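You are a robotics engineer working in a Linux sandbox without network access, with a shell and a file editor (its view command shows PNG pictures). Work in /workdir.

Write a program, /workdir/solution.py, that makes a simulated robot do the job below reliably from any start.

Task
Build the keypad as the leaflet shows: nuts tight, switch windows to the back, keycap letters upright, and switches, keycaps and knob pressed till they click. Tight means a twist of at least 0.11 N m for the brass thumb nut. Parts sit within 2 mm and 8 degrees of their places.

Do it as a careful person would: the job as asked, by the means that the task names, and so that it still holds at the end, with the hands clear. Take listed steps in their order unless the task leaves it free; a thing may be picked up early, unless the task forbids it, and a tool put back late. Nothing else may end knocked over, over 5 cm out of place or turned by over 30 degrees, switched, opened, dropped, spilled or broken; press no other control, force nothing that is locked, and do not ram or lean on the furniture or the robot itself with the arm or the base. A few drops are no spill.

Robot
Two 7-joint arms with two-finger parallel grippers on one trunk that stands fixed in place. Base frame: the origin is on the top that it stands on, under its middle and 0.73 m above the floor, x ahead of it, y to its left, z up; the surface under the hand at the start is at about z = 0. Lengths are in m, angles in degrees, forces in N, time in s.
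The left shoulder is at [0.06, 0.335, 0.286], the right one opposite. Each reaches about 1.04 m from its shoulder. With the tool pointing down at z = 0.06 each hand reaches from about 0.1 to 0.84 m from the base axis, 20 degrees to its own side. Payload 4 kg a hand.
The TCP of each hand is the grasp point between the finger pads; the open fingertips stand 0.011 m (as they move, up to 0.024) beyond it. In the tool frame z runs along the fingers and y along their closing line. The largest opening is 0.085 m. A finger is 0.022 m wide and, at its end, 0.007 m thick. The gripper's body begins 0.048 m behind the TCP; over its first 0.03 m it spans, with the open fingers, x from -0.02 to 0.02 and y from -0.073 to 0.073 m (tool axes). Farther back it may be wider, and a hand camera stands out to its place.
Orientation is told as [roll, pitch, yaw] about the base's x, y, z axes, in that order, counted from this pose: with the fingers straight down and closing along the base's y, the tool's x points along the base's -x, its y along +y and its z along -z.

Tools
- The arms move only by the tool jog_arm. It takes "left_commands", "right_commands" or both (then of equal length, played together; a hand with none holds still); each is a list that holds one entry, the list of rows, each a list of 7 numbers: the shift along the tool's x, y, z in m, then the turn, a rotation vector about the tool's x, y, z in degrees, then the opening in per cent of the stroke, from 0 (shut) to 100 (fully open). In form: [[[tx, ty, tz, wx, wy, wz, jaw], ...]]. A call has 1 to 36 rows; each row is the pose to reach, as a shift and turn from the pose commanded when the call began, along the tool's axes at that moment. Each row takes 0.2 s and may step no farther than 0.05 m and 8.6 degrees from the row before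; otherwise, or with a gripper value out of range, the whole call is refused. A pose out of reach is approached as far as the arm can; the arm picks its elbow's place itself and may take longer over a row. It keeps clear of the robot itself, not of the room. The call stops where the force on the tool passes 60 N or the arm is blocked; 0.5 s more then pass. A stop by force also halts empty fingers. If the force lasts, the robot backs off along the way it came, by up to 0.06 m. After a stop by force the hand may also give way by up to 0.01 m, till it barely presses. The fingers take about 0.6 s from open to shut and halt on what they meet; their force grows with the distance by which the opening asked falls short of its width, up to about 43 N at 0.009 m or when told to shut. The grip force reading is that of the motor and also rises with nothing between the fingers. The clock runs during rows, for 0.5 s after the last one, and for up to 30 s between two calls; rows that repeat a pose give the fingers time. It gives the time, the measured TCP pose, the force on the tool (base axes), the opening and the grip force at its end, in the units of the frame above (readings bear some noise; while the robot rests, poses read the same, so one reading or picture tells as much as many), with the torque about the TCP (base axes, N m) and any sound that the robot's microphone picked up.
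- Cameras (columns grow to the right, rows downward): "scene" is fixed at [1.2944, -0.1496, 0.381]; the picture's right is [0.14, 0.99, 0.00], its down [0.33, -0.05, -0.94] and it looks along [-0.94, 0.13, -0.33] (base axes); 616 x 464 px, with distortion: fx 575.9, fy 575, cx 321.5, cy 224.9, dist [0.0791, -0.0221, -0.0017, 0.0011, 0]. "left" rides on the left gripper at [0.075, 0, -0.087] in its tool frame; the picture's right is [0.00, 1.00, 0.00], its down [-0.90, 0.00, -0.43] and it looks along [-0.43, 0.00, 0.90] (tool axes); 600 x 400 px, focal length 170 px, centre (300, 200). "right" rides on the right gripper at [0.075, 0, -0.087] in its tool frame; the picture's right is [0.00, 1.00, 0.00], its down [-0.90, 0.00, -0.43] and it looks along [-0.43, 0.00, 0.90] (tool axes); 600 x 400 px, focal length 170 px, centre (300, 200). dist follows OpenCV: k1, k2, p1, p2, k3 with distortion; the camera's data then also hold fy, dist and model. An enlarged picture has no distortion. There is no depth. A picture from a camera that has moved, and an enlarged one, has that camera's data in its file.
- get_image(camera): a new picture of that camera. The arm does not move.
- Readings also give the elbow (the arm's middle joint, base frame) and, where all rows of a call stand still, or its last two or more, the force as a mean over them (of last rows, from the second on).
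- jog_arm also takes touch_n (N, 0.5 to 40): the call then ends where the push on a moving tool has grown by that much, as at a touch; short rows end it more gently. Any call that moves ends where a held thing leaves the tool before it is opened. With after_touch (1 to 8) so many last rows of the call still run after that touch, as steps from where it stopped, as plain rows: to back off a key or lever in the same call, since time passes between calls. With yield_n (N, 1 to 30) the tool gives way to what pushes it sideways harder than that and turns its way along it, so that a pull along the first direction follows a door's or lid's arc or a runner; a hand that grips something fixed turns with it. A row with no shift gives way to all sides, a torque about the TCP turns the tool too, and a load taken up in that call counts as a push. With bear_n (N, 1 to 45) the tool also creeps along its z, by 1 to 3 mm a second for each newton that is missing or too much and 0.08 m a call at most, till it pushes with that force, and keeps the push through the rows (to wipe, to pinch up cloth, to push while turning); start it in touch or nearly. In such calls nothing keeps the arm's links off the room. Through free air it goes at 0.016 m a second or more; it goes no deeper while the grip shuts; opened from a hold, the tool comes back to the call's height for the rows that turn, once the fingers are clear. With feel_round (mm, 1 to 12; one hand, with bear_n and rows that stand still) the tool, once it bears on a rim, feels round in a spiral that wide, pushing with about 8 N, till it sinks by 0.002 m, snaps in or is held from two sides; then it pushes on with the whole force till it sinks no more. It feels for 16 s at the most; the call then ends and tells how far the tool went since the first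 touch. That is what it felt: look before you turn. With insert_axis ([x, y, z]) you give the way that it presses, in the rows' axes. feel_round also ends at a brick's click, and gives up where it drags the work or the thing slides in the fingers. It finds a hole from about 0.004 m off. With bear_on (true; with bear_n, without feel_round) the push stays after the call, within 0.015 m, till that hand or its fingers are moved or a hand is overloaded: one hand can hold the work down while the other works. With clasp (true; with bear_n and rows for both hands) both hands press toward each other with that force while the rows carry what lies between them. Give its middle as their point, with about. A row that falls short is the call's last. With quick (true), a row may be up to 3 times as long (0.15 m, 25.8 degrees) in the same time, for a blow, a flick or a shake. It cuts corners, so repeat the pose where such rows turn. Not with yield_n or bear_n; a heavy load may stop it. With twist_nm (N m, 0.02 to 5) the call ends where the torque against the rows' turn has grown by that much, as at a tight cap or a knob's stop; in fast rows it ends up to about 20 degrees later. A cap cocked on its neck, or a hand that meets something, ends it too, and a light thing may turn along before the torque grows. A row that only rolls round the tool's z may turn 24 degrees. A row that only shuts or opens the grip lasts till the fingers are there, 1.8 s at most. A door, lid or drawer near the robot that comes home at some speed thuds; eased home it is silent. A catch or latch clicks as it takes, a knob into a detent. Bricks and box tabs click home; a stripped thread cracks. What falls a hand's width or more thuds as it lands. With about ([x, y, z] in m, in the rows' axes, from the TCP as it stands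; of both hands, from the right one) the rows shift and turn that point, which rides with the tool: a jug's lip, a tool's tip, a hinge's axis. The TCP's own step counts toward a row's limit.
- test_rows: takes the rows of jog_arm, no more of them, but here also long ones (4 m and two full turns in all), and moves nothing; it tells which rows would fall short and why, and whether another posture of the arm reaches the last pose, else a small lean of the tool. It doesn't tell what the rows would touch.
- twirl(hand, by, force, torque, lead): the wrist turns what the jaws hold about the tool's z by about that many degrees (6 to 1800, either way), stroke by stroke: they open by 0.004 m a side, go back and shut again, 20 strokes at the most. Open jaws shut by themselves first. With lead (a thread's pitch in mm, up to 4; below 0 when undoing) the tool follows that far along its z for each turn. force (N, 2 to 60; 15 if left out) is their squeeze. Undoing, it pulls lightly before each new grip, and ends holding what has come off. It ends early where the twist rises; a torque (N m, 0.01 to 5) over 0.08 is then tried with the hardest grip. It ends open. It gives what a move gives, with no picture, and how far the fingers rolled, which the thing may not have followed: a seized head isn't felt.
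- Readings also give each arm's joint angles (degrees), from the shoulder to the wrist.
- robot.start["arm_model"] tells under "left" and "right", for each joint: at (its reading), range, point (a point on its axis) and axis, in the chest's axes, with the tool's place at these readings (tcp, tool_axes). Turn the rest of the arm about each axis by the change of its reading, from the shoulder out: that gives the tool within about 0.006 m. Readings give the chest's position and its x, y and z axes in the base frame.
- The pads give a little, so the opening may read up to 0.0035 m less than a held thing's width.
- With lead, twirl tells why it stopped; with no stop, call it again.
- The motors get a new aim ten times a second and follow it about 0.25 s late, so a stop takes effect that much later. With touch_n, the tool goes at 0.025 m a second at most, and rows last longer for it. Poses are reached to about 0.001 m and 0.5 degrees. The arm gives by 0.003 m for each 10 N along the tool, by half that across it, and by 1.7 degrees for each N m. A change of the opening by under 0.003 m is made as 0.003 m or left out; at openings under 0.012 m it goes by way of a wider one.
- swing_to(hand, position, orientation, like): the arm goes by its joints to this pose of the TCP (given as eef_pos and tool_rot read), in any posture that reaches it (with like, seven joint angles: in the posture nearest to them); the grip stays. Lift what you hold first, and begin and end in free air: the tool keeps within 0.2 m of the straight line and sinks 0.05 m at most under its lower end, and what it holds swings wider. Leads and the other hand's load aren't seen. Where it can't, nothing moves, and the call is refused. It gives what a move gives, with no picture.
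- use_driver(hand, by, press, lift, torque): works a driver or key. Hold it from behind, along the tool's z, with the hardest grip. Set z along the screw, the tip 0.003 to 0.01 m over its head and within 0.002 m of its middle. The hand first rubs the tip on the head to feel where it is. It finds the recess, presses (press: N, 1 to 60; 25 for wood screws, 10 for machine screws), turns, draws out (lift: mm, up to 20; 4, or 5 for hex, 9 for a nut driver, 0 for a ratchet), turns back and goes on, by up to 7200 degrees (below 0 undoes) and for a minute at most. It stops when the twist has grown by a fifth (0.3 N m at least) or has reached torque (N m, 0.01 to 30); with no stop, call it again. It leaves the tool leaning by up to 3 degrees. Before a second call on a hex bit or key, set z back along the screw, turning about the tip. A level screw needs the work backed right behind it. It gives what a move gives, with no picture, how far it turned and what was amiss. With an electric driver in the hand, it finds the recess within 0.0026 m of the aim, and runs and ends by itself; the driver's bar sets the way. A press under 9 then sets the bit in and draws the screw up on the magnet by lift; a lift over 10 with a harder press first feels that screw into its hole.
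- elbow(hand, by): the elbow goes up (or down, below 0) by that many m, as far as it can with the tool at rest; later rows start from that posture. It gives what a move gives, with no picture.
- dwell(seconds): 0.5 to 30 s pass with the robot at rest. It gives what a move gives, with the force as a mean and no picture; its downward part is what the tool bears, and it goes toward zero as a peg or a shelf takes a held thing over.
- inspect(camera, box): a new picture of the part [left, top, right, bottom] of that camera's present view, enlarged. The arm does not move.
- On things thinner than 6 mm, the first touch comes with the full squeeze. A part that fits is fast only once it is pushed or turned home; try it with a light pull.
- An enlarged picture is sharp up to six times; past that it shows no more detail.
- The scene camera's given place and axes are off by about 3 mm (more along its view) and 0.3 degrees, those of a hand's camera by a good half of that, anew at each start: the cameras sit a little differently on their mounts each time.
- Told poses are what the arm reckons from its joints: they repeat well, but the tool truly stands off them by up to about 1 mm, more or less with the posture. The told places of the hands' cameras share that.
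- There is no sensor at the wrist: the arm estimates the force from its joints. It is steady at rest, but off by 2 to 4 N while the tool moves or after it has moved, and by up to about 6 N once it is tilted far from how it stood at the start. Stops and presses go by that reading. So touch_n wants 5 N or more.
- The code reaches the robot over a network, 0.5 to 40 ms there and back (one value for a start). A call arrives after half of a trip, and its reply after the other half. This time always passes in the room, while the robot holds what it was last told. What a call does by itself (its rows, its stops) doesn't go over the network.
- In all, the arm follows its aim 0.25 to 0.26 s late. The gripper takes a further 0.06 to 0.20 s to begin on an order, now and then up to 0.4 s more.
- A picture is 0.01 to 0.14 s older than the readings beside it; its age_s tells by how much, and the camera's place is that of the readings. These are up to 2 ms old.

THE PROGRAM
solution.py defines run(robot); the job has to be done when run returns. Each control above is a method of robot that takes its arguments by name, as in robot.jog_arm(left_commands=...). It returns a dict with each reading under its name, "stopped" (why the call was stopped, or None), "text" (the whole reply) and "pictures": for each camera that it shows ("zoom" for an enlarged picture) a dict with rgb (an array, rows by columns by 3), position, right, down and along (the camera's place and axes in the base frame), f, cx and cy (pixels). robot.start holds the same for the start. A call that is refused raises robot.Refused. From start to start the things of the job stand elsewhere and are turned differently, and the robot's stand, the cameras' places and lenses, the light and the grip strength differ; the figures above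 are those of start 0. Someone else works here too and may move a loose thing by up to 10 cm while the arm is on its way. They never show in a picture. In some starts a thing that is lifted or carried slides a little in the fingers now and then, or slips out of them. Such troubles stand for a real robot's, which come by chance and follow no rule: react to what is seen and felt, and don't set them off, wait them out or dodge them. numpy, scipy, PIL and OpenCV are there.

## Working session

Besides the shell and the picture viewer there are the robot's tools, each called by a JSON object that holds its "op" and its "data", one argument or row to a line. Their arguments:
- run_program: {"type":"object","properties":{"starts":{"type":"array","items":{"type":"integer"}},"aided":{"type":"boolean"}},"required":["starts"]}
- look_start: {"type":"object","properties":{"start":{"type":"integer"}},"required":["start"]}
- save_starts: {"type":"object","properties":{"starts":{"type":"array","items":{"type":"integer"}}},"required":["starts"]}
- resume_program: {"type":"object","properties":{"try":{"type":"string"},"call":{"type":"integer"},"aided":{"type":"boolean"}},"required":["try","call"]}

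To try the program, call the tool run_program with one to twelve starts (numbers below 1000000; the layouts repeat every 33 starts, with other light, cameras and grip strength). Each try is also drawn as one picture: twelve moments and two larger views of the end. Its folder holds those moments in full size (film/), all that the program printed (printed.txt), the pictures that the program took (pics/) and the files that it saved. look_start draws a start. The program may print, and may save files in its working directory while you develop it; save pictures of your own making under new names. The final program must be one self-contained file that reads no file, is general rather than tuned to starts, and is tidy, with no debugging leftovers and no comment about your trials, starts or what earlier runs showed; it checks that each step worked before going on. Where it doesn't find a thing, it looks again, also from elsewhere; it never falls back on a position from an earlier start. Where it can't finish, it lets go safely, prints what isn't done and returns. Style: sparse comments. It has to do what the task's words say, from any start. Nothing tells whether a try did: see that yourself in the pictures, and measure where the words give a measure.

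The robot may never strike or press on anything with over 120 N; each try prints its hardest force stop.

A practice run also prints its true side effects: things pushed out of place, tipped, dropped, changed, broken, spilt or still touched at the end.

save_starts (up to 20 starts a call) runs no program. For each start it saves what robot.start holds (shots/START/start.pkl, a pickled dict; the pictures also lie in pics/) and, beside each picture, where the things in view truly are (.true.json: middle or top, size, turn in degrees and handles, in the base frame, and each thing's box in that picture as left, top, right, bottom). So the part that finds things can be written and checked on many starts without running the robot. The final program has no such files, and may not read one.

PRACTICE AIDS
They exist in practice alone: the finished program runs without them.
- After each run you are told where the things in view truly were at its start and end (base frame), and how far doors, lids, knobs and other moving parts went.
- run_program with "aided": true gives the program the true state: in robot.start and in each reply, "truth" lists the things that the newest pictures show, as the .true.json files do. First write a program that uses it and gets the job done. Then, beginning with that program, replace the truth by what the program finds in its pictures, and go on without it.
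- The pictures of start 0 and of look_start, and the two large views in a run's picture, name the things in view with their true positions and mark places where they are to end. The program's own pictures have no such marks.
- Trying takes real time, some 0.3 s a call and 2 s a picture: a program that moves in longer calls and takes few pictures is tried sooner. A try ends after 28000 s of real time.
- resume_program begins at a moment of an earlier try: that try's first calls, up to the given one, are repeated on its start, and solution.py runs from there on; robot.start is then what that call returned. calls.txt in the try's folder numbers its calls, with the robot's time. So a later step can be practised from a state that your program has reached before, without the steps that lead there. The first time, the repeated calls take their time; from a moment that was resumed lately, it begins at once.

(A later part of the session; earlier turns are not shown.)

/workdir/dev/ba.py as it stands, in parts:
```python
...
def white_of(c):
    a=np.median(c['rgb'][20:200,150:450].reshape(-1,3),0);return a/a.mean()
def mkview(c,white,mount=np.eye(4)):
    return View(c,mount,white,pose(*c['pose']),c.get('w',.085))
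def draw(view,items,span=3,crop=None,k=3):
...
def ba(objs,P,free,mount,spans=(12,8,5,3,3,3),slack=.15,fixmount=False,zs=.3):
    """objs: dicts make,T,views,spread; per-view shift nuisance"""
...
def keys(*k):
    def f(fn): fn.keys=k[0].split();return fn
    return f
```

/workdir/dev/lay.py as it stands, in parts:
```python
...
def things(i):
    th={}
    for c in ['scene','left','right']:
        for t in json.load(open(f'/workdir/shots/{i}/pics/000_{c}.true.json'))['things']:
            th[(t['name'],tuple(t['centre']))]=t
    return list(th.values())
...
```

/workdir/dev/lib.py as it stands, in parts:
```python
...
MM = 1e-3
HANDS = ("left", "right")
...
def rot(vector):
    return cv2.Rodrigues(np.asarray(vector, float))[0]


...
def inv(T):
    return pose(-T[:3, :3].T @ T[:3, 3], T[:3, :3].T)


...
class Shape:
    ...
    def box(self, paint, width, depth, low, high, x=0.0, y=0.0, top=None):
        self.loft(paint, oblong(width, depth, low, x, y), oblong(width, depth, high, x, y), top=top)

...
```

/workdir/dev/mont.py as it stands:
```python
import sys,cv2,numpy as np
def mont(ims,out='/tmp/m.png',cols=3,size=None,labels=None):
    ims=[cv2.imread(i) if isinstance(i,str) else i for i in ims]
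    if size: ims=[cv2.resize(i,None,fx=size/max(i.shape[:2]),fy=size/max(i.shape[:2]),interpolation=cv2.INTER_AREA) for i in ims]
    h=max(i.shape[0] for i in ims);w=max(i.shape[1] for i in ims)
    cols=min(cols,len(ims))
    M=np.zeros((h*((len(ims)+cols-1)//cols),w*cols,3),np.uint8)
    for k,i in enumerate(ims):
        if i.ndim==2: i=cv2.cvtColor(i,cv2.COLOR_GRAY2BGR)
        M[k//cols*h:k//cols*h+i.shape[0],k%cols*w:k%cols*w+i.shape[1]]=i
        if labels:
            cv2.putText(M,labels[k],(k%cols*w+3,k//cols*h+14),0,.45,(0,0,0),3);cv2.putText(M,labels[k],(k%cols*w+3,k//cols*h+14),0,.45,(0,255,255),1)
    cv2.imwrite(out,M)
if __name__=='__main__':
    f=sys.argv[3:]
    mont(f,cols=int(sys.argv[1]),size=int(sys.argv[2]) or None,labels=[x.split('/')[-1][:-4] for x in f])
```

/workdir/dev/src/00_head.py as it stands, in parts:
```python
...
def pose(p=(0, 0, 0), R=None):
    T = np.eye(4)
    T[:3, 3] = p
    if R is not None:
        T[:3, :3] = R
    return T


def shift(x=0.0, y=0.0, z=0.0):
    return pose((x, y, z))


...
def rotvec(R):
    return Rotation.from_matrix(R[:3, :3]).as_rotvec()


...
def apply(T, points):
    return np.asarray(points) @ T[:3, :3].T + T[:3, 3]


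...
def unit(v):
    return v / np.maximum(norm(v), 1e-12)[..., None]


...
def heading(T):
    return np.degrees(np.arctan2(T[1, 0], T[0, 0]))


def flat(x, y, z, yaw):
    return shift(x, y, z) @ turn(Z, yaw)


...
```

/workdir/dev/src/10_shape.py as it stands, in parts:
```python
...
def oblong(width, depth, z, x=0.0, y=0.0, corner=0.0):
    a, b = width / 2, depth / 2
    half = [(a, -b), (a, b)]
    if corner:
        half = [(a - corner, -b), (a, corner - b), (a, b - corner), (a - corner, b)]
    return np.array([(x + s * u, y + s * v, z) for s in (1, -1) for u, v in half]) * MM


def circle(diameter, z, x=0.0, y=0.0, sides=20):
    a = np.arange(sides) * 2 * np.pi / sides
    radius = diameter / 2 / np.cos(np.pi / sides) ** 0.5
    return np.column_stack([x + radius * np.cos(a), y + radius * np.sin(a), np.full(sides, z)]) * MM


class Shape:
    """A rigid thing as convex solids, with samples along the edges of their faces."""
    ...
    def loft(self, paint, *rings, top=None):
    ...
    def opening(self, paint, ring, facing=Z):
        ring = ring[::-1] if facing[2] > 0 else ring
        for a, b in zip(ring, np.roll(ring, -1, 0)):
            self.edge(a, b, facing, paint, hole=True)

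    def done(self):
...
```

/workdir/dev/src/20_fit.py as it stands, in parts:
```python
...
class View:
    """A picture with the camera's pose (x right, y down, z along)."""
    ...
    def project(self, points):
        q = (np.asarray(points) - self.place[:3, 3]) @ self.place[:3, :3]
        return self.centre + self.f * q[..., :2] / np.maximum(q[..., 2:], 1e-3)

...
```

{"op": "run_program", "data": {
  "starts": [39],
  "aided": true
}}

```text
start 39: the program ran to its end; ended at 66 s after 46 calls; force stops 0; side effects: kp switch jump is still touched; picture: runs/008_start39/film.png
truly, at the start (base frame, m): keypad base middle [0.24, 0.149, 0.016], turned 165.0 degrees; keypad circuit board middle [0.284, 0.342, 0.01], turned -82.0 degrees; switch plate middle [0.428, 0.339, 0.019], turned -81.0 degrees; brass thumb nut middle [0.089, 0.187, 0.006], turned 84.0 degrees; brass thumb nut middle [0.428, 0.148, 0.006], turned -151.0 degrees; yellow key switch middle [0.452, 0.036, 0.009], turned -29.0 degrees; red key switch middle [0.184, -0.312, 0.009], turned 8.0 degrees; green key switch middle [0.316, 0.027, 0.009], turned 62.0 degrees; blue key switch middle [0.442, -0.219, 0.009], turned -8.0 degrees; purple key switch middle [0.425, 0.09, 0.009], turned 95.0 degrees; yellow keycap middle [0.106, 0.04, 0.005], turned -169.0 degrees; red keycap middle [0.453, -0.068, 0.005], turned 86.0 degrees; green keycap middle [0.152, 0.034, 0.005], turned 40.0 degrees; blue keycap middle [0.137, -0.105, 0.005], turned -20.0 degrees; purple keycap middle [0.226, -0.09, 0.005], turned 145.0 degrees; volume knob middle [0.103, 0.233, 0.008], turned 82.0 degrees
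truly, at the end (base frame, m): keypad base middle [0.24, 0.149, 0.016], turned 165.0 degrees; keypad circuit board middle [0.284, 0.342, 0.01], turned -82.0 degrees; switch plate middle [0.428, 0.339, 0.019], turned -81.0 degrees; brass thumb nut middle [0.089, 0.187, 0.006], turned 84.0 degrees; brass thumb nut middle [0.428, 0.148, 0.006], turned -151.0 degrees; yellow key switch middle [0.452, 0.036, 0.009], turned -29.0 degrees; red key switch middle [0.184, -0.312, 0.009], turned 8.0 degrees; green key switch middle [0.316, 0.027, 0.009], turned 62.0 degrees; blue key switch middle [0.442, -0.219, 0.009], turned -8.0 degrees; purple key switch middle [0.232, 0.0, 0.146], turned 180.0 degrees; yellow keycap middle [0.106, 0.04, 0.005], turned -169.0 degrees; red keycap middle [0.453, -0.068, 0.005], turned 86.0 degrees; green keycap middle [0.152, 0.034, 0.005], turned 40.0 degrees; blue keycap middle [0.137, -0.105, 0.005], turned -20.0 degrees; purple keycap middle [0.226, -0.09, 0.005], turned 145.0 degrees; volume knob middle [0.103, 0.233, 0.008], turned 82.0 degrees
{'name': 'purple key switch', 'centre': [0.425, 0.09, 0.009], 'size': [0.016, 0.016, 0.018], 'yaw': 95.0, 'tilt': 0, 'foot_top_z': [0.0, 0.018]}
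grip t 17.4 p [0.4242, 0.0899, 0.0324] [-0.1, 0.1, 95.0] F [0.2, -1.5, -0.6] T [0.25, 0.14, 0.03] w 0.014 38.8 | None [] dt 0.9 []
arr [-0.2  0.   0. ] [0. 0. 0.] [0.0, 0.1, 180.0]
dw [-0.1 -0.1  0.1] [0. 0. 0.] [0.0, 0.1, -180.0]
dw [-0.1  0.   0.1] [0. 0. 0.] [0.0, 0.1, -180.0]
fix [-0.1 -0.1  0.1] [ 0.1  0.  -0.1] [0.0, 0.1, -180.0]
fix [-0.1 -0.1  0.1] [ 0.2  0.1 -0.2] [0.0, 0.1, -180.0]
fix [-0.1 -0.1  0.1] [ 0.3  0.2 -0.3] [0.0, 0.1, -180.0]
fix [ 0.1  0.6 -0.7] [ 0.4  0.3 -0.4] [0.0, 0.0, -179.9]
fix [ 0.2  0.2 -0.3] [ 0.3 -0.3  0.3] [0.0, 0.1, -180.0]
(0.3, 0, 0) [ 0.2  0.2 -0.3] [ 0.6 -0.3  0.3] [0.0, 0.1, -180.0]
(0.3, 0, 0) [ 1.2 -0.6  0.9] [ 0.9 -0.3  0.3] [0.0, 0.1, -180.0]
(0.3, 0, 0) [ 1.  -0.5  0.7] [ 1.2 -0.3  0.3] [0.0, 0.1, -180.0]
(-0.3, 0, 0) [ 1.  -0.5  0.7] [ 0.9 -0.3  0.3] [0.0, 0.1, -180.0]
(-0.3, 0, 0) [ 1.  -0.5  0.7] [ 0.6 -0.3  0.3] [0.0, 0.1, -180.0]
(-0.3, 0, 0) [0.  0.2 0.8] [ 0.3 -0.3  0.3] [0.0, 0.1, -180.0]
(0, 0, -2) [ 0.1 -0.1 -1.5] [ 0.3 -0.3 -1.7] [0.0, 0.1, -180.0]
(0, 0, -2) [ 0.4  0.  -3.6] [ 0.3 -0.3 -3.7] [0.0, 0.1, -180.0]
(0, 0, -2) [-0.1  0.  -5.8] [ 0.3 -0.3 -5.7] [0.0, 0.1, -180.0]
(0, 0, -2) [ 0.4  0.1 -8.4] [ 0.3 -0.3 -7.7] [0.0, 0.0, -180.0]
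(0, 0, 2) [ 0.4  0.  -5.6] [ 0.3 -0.3 -5.7] [0.0, 0.1, -180.0]
(0, 0, 2) [ 0.5 -0.1 -3.6] [ 0.3 -0.3 -3.7] [0.0, 0.1, -180.0]
```

```bash
cd /workdir && d=$(ls -d runs/* | tail -1); cp $d/log.pkl dev/geo4.pkl; head -8 $d/printed.txt | cut -c1-300; python3 - <<E
import sys;sys.path.insert(0,'dev')
from mont import *
import pickle
L=pickle.load(open('$d/log.pkl','rb'))
I=[i for i,c in enumerate(L) if c['tag'] not in ('full',)]
def cr(c):
    im=cv2.convertScaleAbs(c['rgb'][...,::-1],alpha=1.4)
    return im if c['tag'] in('post','base') else cv2.resize(im[100:300,150:450],None,fx=2,fy=2,interpolation=cv2.INTER_CUBIC)
mont([cr(L[i]) for i in I],cols=3,labels=list(map(str,I)))
E
```

```text
{'name': 'purple key switch', 'centre': [0.425, 0.09, 0.009], 'size': [0.016, 0.016, 0.018], 'yaw': 95.0, 'tilt': 0, 'foot_top_z': [0.0, 0.018]}
grip t 17.4 p [0.4242, 0.0899, 0.0324] [-0.1, 0.1, 95.0] F [0.2, -1.5, -0.6] T [0.25, 0.14, 0.03] w 0.014 38.8 | None [] dt 0.9 []
arr [-0.2  0.   0. ] [0. 0. 0.] [0.0, 0.1, 180.0]
dw [-0.1 -0.1  0.1] [0. 0. 0.] [0.0, 0.1, -180.0]
dw [-0.1  0.   0.1] [0. 0. 0.] [0.0, 0.1, -180.0]
fix [-0.1 -0.1  0.1] [ 0.1  0.  -0.1] [0.0, 0.1, -180.0]
fix [-0.1 -0.1  0.1] [ 0.2  0.1 -0.2] [0.0, 0.1, -180.0]
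fix [-0.1 -0.1  0.1] [ 0.3  0.2 -0.3] [0.0, 0.1, -180.0]
```

View /tmp/m.png

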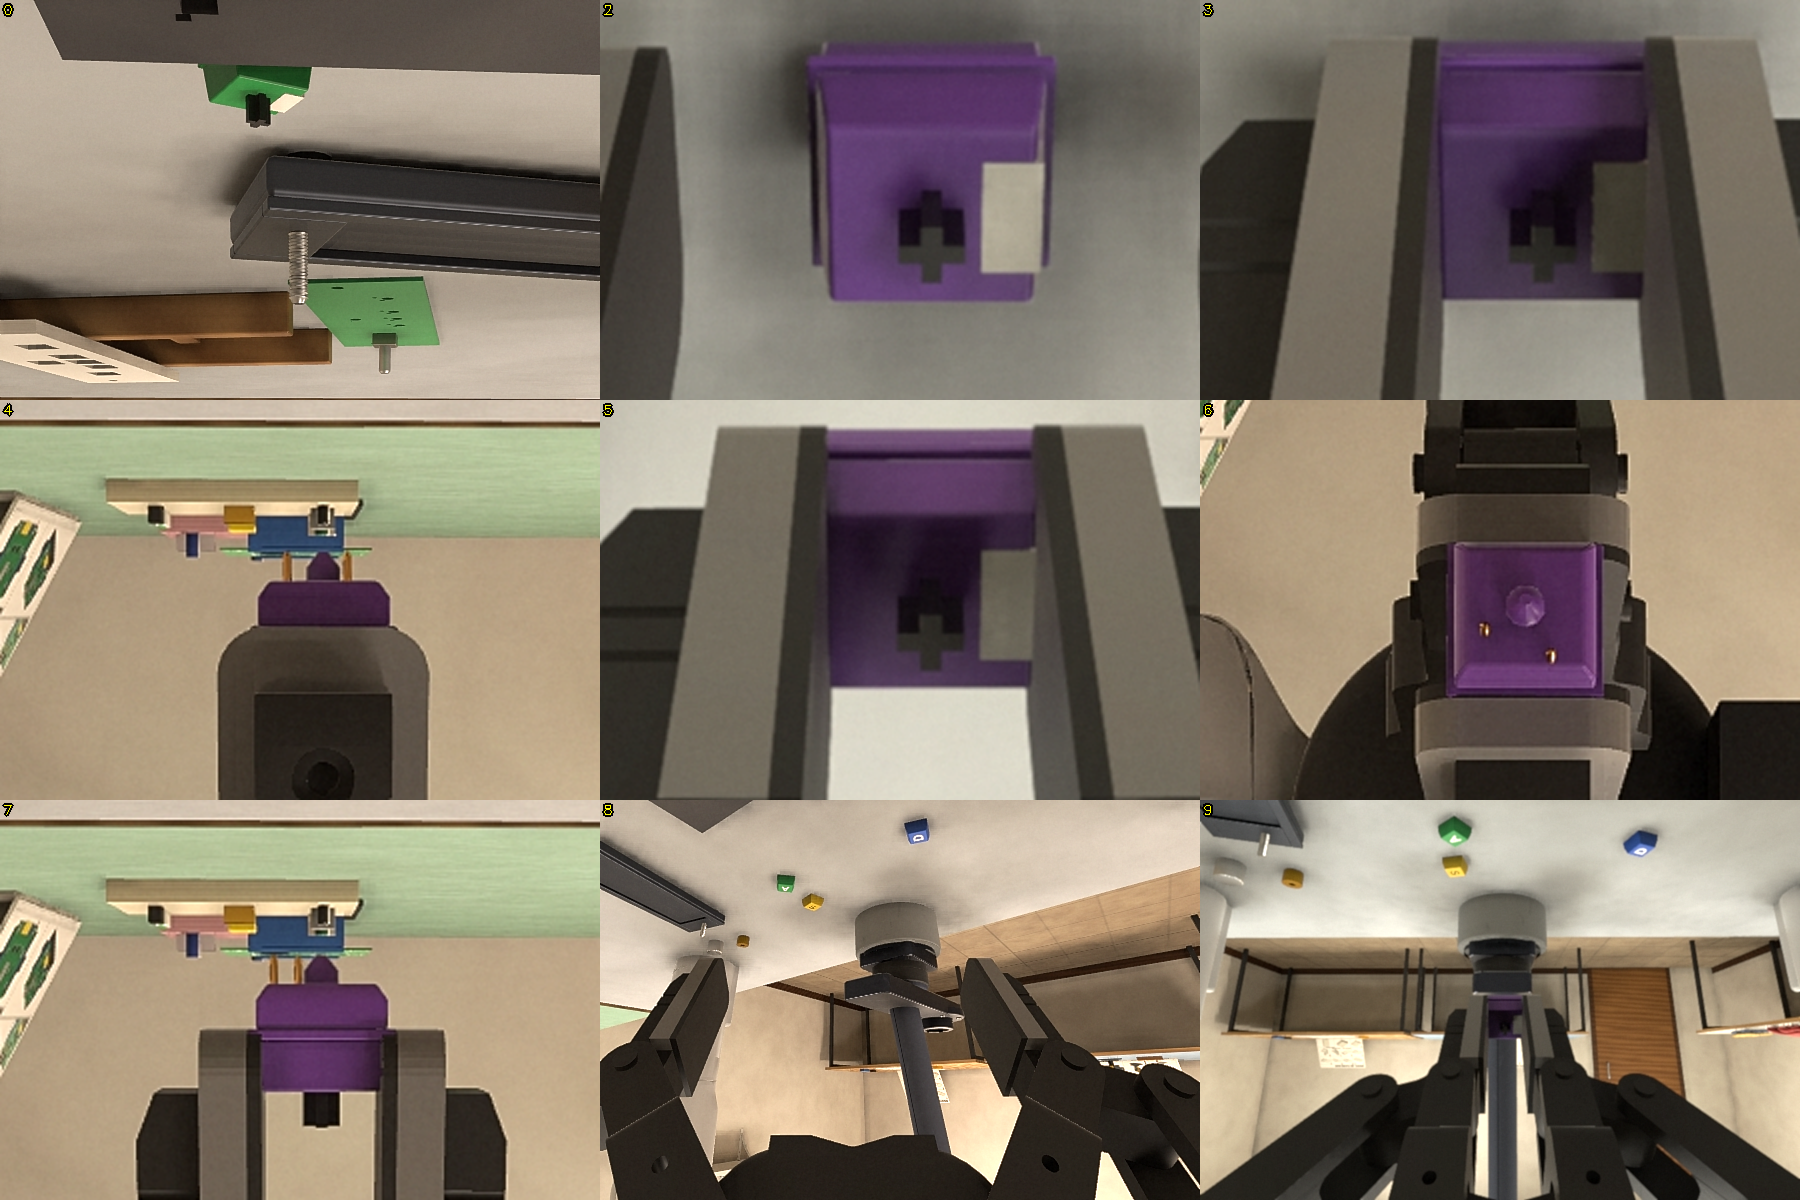

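```bash
cd /workdir/dev && cat > g2.py <<'E'
from ba import *
from lay import things
def scene(i):
    c=dict(pickle.load(open(f'../shots/{i}/start.pkl','rb'))['pictures']['scene'])
    K=np.array([[c['f'],0,c['cx']-.5],[0,c['fy'],c['cy']-.5],[0,0,1]]);K2=K.copy();K2[1,1]=c['f']
    print(i,c['model'],c['dist'])
    c['rgb']=cv2.undistort(c['rgb'],K,c['dist'],None,K2);return View(c,np.eye(4),np.ones(3))
def wire(v,lines,k=1,box=None):
    im=cv2.resize(np.uint8(np.clip(v.rgb[...,::-1]*1.4,0,255)),None,fx=k,fy=k,interpolation=cv2.INTER_CUBIC)
    for l in lines: cv2.polylines(im,[np.int32((v.project(l)+.5)*k*16)],True,(255,255,0),1,shift=4)
    return im if box is None else im[box[1]*k:box[3]*k,box[0]*k:box[2]*k]
if __name__=='__main__':
  L=pickle.load(open('geo4.pkl','rb'))
  post=[circle(90,0),circle(90,40),oblong(150,44,80,-10),oblong(150,44,100,-10),circle(30,300),circle(30,150)]+[circle(93,z,60,y) for y in(330,-330) for z in(0,160)]
  ims=[wire(View(L[i],np.eye(4),np.ones(3)),post,3,(200,85,400,240)) for i in (8,9)]
  for i in (5,32):
    T={t['name']:t for t in things(i)};print(T['keypad leaflet'],T['board rest'],T['switch plate'])
    t=T['keypad leaflet'];F=flat(*t['centre'][:2],0,t['yaw']);t=T['board rest'];G=flat(*t['centre'][:2],0,t['yaw'])
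    print(apply(inv(G),T['switch plate']['centre'])/MM)
    lf=apply(F,np.array([(-210,-96.5,0),(210,-96.5,0),(210,45,265),(-210,45,265)])*MM)
    ims.append(wire(scene(i),post+[lf,apply(F,oblong(420,193,0))]+[apply(G,oblong(10,144,16,x)) for x in(-49,49)]+[apply(F,np.array([(-500,200,0),(500,200,0)])*MM)]))
  L=pickle.load(open('geo3.pkl','rb'))
  for i in (1,2):
    v=View(L[i],np.eye(4),np.ones(3));H=pose(*L[i]['other'])
    ax=X if i==1 else Y
    g=[apply(H,[ax*a*.02+Z*.02,ax*a*.02-Z*.26]) for a in range(-5,6)]+[apply(H,[ax*.1-Z*.02*b,-ax*.1-Z*.02*b]) for b in range(-1,14)]
    ims.append(cv2.resize(wire(v,g,2,(150,50,450,350)),(464,464)))
  mont(ims)
  for i in (10,13,15,29,30): print([(t['centre'],t['size'],t['yaw']) for t in things(i) if 'leaf' in t['name']])
E
python3 g2.py
```

```text
{'name': 'keypad leaflet', 'centre': [0.572, -0.07, 0.133], 'size': [0.42, 0.193, 0.265], 'yaw': -89.0, 'tilt': 0, 'foot_top_z': [0.0, 0.265], 'box': [394, 183, 600, 344]} {'name': 'board rest', 'centre': [0.375, 0.161, 0.008], 'size': [0.108, 0.144, 0.016], 'yaw': -85.0, 'tilt': 0, 'foot_top_z': [0.0, 0.016], 'box': [585, 137, 600, 176]} {'name': 'switch plate', 'centre': [0.418, 0.152, 0.019], 'size': [0.176, 0.052, 0.005], 'yaw': -85.0, 'tilt': 0, 'foot_top_z': [0.016, 0.021], 'box': [566, 152, 600, 177]}
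[12.71 42.05 19.  ]
5 radial [ 0.08 -0.02 -0.    0.    0.  ]
{'name': 'keypad leaflet', 'centre': [0.55, 0.008, 0.133], 'size': [0.42, 0.193, 0.265], 'yaw': -91.0, 'tilt': 0, 'foot_top_z': [0.0, 0.265], 'box': [324, 144, 600, 286]} {'name': 'board rest', 'centre': [0.327, 0.271, 0.008], 'size': [0.108, 0.144, 0.016], 'yaw': -80.0, 'tilt': 0, 'foot_top_z': [0.0, 0.016], 'box': [523, 41, 600, 125]} {'name': 'switch plate', 'centre': [0.371, 0.266, 0.019], 'size': [0.176, 0.052, 0.005], 'yaw': -80.0, 'tilt': 0, 'foot_top_z': [0.016, 0.021], 'box': [505, 84, 600, 127]}
[12.56 42.46 19.  ]
32 radial [ 0.08 -0.02 -0.    0.    0.  ]
[([0.6, 0.07, 0.133], [0.42, 0.193, 0.265], -89.0)]
[([0.595, 0.083, 0.133], [0.42, 0.193, 0.265], -88.0)]
[([0.547, -0.222, 0.133], [0.42, 0.193, 0.265], -94.0)]
[([0.495, -0.265, 0.133], [0.42, 0.193, 0.265], 175.0)]
[([0.477, -0.299, 0.133], [0.42, 0.193, 0.265], 180.0)]
```

View /tmp/m.png

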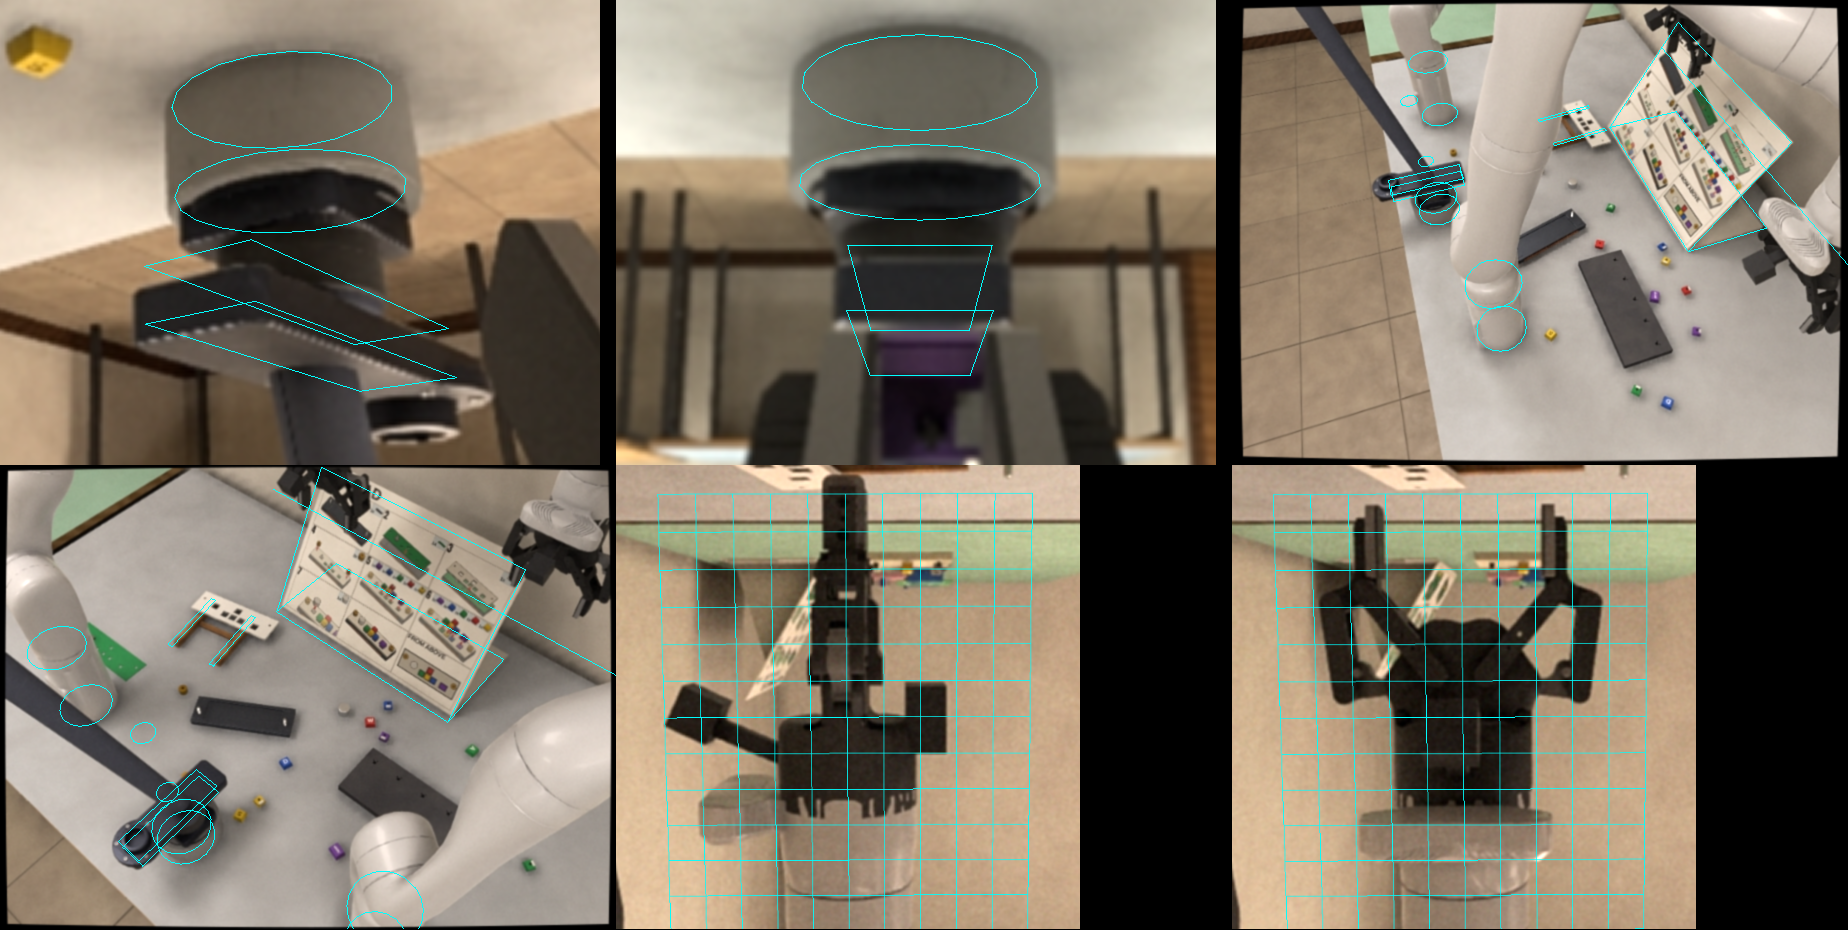

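```bash
cd /workdir/dev && cp ../runs/008_start39/mv.pkl mv4.pkl && cat > k1.py <<'E'
from ba import *
np.set_printoptions(precision=4)
s=pickle.load(open('../shots/6/start.pkl','rb'))
class Ch:
    def __init__(s,st,h):
        m=st['arm_model'][h];C=pose(st['chest position'],np.array(st['chest axes']).T)
        s.q0=np.radians(m['at']);s.p=apply(C,m['point']);s.a=unit(np.array(m['axis'])@C[:3,:3].T);s.T=C@pose(m['tcp'],np.array(m['tool_axes']).T);s.lim=np.radians(m['range'])
    def fk(s,q):
        T=np.eye(4);P=[];A=[]
        for p,a,d in zip(s.p,s.a,q-s.q0):
            P.append(apply(T,p));A.append(T[:3,:3]@a);R=rot(a*d);T=T@pose(p-R@p,R)
        return T@s.T,np.array(P),np.array(A)
C={h:Ch(s,h) for h in HANDS}
for h in HANDS: print(*C[h].fk(np.zeros(7)),sep='\n')
np.set_printoptions(precision=1)
def sim(c,q,path,wr=1):
    for p,R in path:
        for _ in range(2):
            T,P,A=c.fk(q);J=np.vstack([np.cross(A,T[:3,3]-P).T,A.T]);e=np.r_[p-T[:3,3],rotvec(R@T[:3,:3].T)]
            q=q+J.T@np.linalg.solve(J@J.T+1e-5*np.eye(6),e)
    return q
for m in pickle.load(open('mv3.pkl','rb'))[:14]+pickle.load(open('mv4.pkl','rb')):
    if len(m['path'])>2: print(m['h'],len(m['path']),np.array(m['q1']),np.degrees(sim(C[m['h']],np.radians(m['q0']),m['path']))-m['q1'])
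E
python3 k1.py
cat > g3.py <<'E'
from ba import *
P=dict(cb=18,cl=22.8,ct=14.6,ch=10.5,cc=.4,nd=15.7,nh=12,nw=5,kd=21,kb=21,kh=16,kt=19.5)
def capm(c):
  @keys('cb ct ch cc cl')
  def cap(P):
    s=Shape(1.13);e=P['cl']-P['cb'] if c=='purple' else 0;s.loft(c,oblong(P['cb']+e,P['cb'],0,corner=P['cc']),oblong(P['ct']+e,P['ct'],P['ch'],corner=P['cc']));return s.done()
  return cap
@keys('nd nh nw')
def nut(P):
    s=Shape(1.13);s.loft('brass',circle(P['nd'],0),circle(P['nd'],P['nh']));s.opening('light',circle(P['nw'],P['nh'],sides=16));return s.done()
@keys('kd kb kh kt')
def knob(P):
    s=Shape(1.13);s.loft('metal',circle(P['kb'],0,sides=24),circle(P['kd'],P['kh']-.8,sides=24),circle(P['kt'],P['kh'],sides=24));return s.done()
L=pickle.load(open('geo1.pkl','rb'));W=white_of(L[0])
objs=[];mount=shift(-.001,0,0)
for name,mk in (('green keycap',capm('green')),('yellow keycap',capm('yellow')),('purple keycap',capm('purple')),('brass thumb nut',nut),('volume knob',knob)):
    t=[t for t in L[0]['truth'] if t['name']==name][-1];objs.append(dict(make=mk,T=flat(*t['centre'][:2],t['foot_top_z'][0],t['yaw']),views=[mkview(c,W) for c in L if c['tag']==name],spread=[9,9,.15,.1,.1,9]))
mount=ba(objs[:4],P,[],mount,spans=(20,12,8,5))
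mount=ba(objs,P,list(P),mount,spans=(12,8,5,3,3,3))
for o in objs: print(o['T'][:3,3]/MM,heading(o['T']),[np.array(v.res) for v in o['views']])
mont([draw(v,[(o['s'],o['T'])],crop=125,k=2) for o in (objs[0],objs[3],objs[4]) for v in o['views'][:2]])
E
python3 g3.py
```

```text
[[-1.      0.0004  0.0001  0.0598]
 [-0.0004 -1.      0.0001  0.3287]
 [ 0.0001  0.0001  1.      1.3303]
 [ 0.      0.      0.      1.    ]]
[[0.0597 0.3299 0.1573]
 [0.0596 0.3353 0.2856]
 [0.0597 0.3417 0.496 ]
 [0.0597 0.3353 0.7064]
 [0.0597 0.3289 0.9149]
 [0.0597 0.3288 1.0208]
 [0.0597 0.3286 1.1882]]
[[ 0.      0.     -1.    ]
 [-0.0004  1.      0.    ]
 [ 0.0001  0.      1.    ]
 [-0.0004  1.     -0.    ]
 [ 0.      0.      1.    ]
 [-0.0004  1.     -0.    ]
 [ 0.0001  0.0001  1.    ]]
[[-1.      0.0002 -0.0001  0.0598]
 [-0.0002 -1.      0.0001 -0.3286]
 [-0.0001  0.0001  1.      1.3302]
 [ 0.      0.      0.      1.    ]]
[[ 0.0599 -0.3301  0.1573]
 [ 0.06   -0.3354  0.2856]
 [ 0.0599 -0.3418  0.496 ]
 [ 0.0599 -0.3354  0.7064]
 [ 0.0599 -0.3291  0.9148]
 [ 0.0599 -0.3288  1.0207]
 [ 0.0598 -0.3287  1.1882]]
[[ 0.      0.      1.    ]
 [-0.0004  1.      0.    ]
 [-0.     -0.0001 -1.    ]
 [-0.0004  1.     -0.    ]
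 [ 0.0001 -0.     -1.    ]
 [-0.0003  1.     -0.    ]
 [ 0.0001 -0.0001 -1.    ]]
right 34 [ 24.7   1.4  19.8 116.5  -0.6  62.2 -94.5] [ 4.3 -0.1  4.3  0.1  0.  -0.  -0.2]
right 11 [-21.3  48.8 -23.  135.8 -85.3  52.6   0.7] [23.1 -3.1 31.2  0.7 -1.4 23.1  1.6]
left 25 [  7.4  27.3  -6.5 127.1   7.3  26.  -19.5] [-0.2 -0.1  0.  -0.1 -0.6  0.1  0.5]
left 14 [-11.   31.  -31.1 126.5  32.4  30.1  45.1] [-0.6  0.2 -0.7 -0.2  0.1  0.5 -0.2]
left 7 [ 10.8  26.6 -37.4 114.2  22.3  46.3  29.2] [-0.5  0.1 -0.4 -0.1  0.1  0.1 -0.1]
left 3 [ 12.9  38.8 -30.3 105.4  27.3  43.3  27.1] [-0.1 -0.1 -0.2  0.   0.2  0.1 -0.3]
left 6 [ 15.5  43.5 -26.4 107.3  30.9  36.3  24.1] [ 0.   0.  -0.  -0.1  0.1  0.2 -0.2]
left 13 [ 34.3  24.3 -11.6 109.9   6.7  46.2 -49.5] [-0.6  0.2 -0.6 -0.2  0.3  0.3 -0.1]
left 14 [ 17.2  28.6 -36.  109.3  22.1  48.9  25.4] [ 0.2 -0.2  0.6 -0.2 -0.7  0.2  0.9]
left 21 [-37.3  61.9 -73.1 133.4 -30.3   1.3  19.8] [-0.2  0.4 -0.3  0.3 -0.6 -0.5  0.8]
left 19 [ 16.4  37.4 -24.7 105.4  22.1  42.1  31.7] [ 0.5 -0.2  0.6  0.2 -0.4 -0.3  0.3]
left 11 [ 18.8  42.5 -21.3 107.4  25.1  34.9  28.9] [ 0.  -0.2 -0.  -0.   0.2  0.1  0. ]
right 34 [  29.3   -5.9   20.3  123.     2.4   62.7 -100.1] [ 1.2 -0.2  1.2  0.1  0.1 -0.2 -0.2]
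right 13 [-10.7  62.4   0.2 142.  -84.3  76.5  24.7] [11.7  0.9 14.8  0.3  0.8 14.1  1.3]
left 12 [  9.7  42.7 -35.8 106.3  35.8  42.7  24.5] [-0.4  0.2 -0.7 -0.2  0.5  0.4 -0.3]
left 4 [ 11.5  45.3 -32.9 107.4  38.1  38.7  17.5] [ 0.6 -0.3  0.9 -0.3 -1.2 -0.1  1.2]
left 13 [ 36.5  25.7 -15.4 118.8  11.2  36.8 -59.5] [-0.9  0.1 -1.2 -0.2  0.7  0.3 -0.6]
left 11 [-47.6  86.9 -60.4 142.2  22.7  -7.6  -2.9] [-0.1  0.2 -0.5 -0.3 -3.1  0.7  2.8]
left 22 [  60.    24.7   15.7  119.7  -10.9   36.8 -127. ] [ 0.5  0.1  0.6 -0.2 -0.4  0.3  0.5]
left 14 [ 17.4  21.8  -8.3 126.9   5.9  31.6 -30.2] [-0.4  0.  -0.4 -0.1  0.3  0.1 -0.1]
left 7 [ -1.   -8.3  -0.5 115.4  -0.1  72.9   0.5] [-1.2  0.1 -1.1 -0.1 -0.1 -0.   0.2]
right 10 [  38.5    3.3   11.1  125.3   -1.    51.2 -116.7] [-4.7  0.2 -5.2 -0.3  0.5  0.2 -0.8]
right 13 [ 20.7  22.8   5.8 123.2 -35.1  61.4 -30.2] [-2.4 -0.1 -3.1 -0.1  1.  -0.7 -1.3]
right 10 [ 13.6  -8.9  12.  115.8   1.7  72.9  -2.1] [ 1.   0.1  0.6 -0.1  0.3  0.  -0.7]
left 7 [ 23.3  12.6 -24.  115.3   6.4  53.3 -50.7] [-0.7  0.2 -0.9 -0.2  0.3  0.1 -0.3]
left 9 [ 22.2  50.9 -27.7  84.7 -13.4  84.9 -41.9] [-0.3  0.1 -0.4  0.   0.2 -0.1 -0.2]
mount [-3.72  1.01 -0.43] [0.11 1.27 0.53] +- [0.46 0.29 0.12] [0.12 0.19 0.1 ]

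mount [-1.17  1.07  0.04] [0.18 0.21 0.06] +- [0.31 0.28 0.14] [0.11 0.13 0.08]
cb=17.90(0.03) cl=22.75(0.04) ct=14.41(0.10) ch=9.29(0.09) cc=0.50(0.03) nd=16.37(0.08) nh=11.23(0.11) nw=5.57(0.04) kd=20.41(0.07) kb=21.03(0.09) kh=15.36(0.23) kt=19.77(0.28)
[465.33  77.75  -0.03] 141.26054263033646 [array([0.18, 0.87]), array([0.08, 1.  ]), array([0.11, 0.88]), array([0.14, 1.  ]), array([0.2 , 0.86]), array([0.16, 1.  ])]
[616.78 157.46   0.01] -1.7859385356744877 [array([0.1, 0.9]), array([0.09, 1.  ])]
[295.35 157.55  -0.03] 90.8763065862077 [array([0.17, 0.89]), array([0.13, 1.  ]), array([0.26, 0.91]), array([0.14, 1.  ])]
[623.41  86.63   0.09] 8.523341258541368 [array([0.22, 0.88]), array([0.26, 1.  ]), array([0.21, 0.92]), array([0.56, 0.89])]
[566.31 125.01  -0.04] 66.97120544521523 [array([0.32, 0.86]), array([0.61, 0.73]), array([0.26, 0.88]), array([0.63, 0.77])]
```

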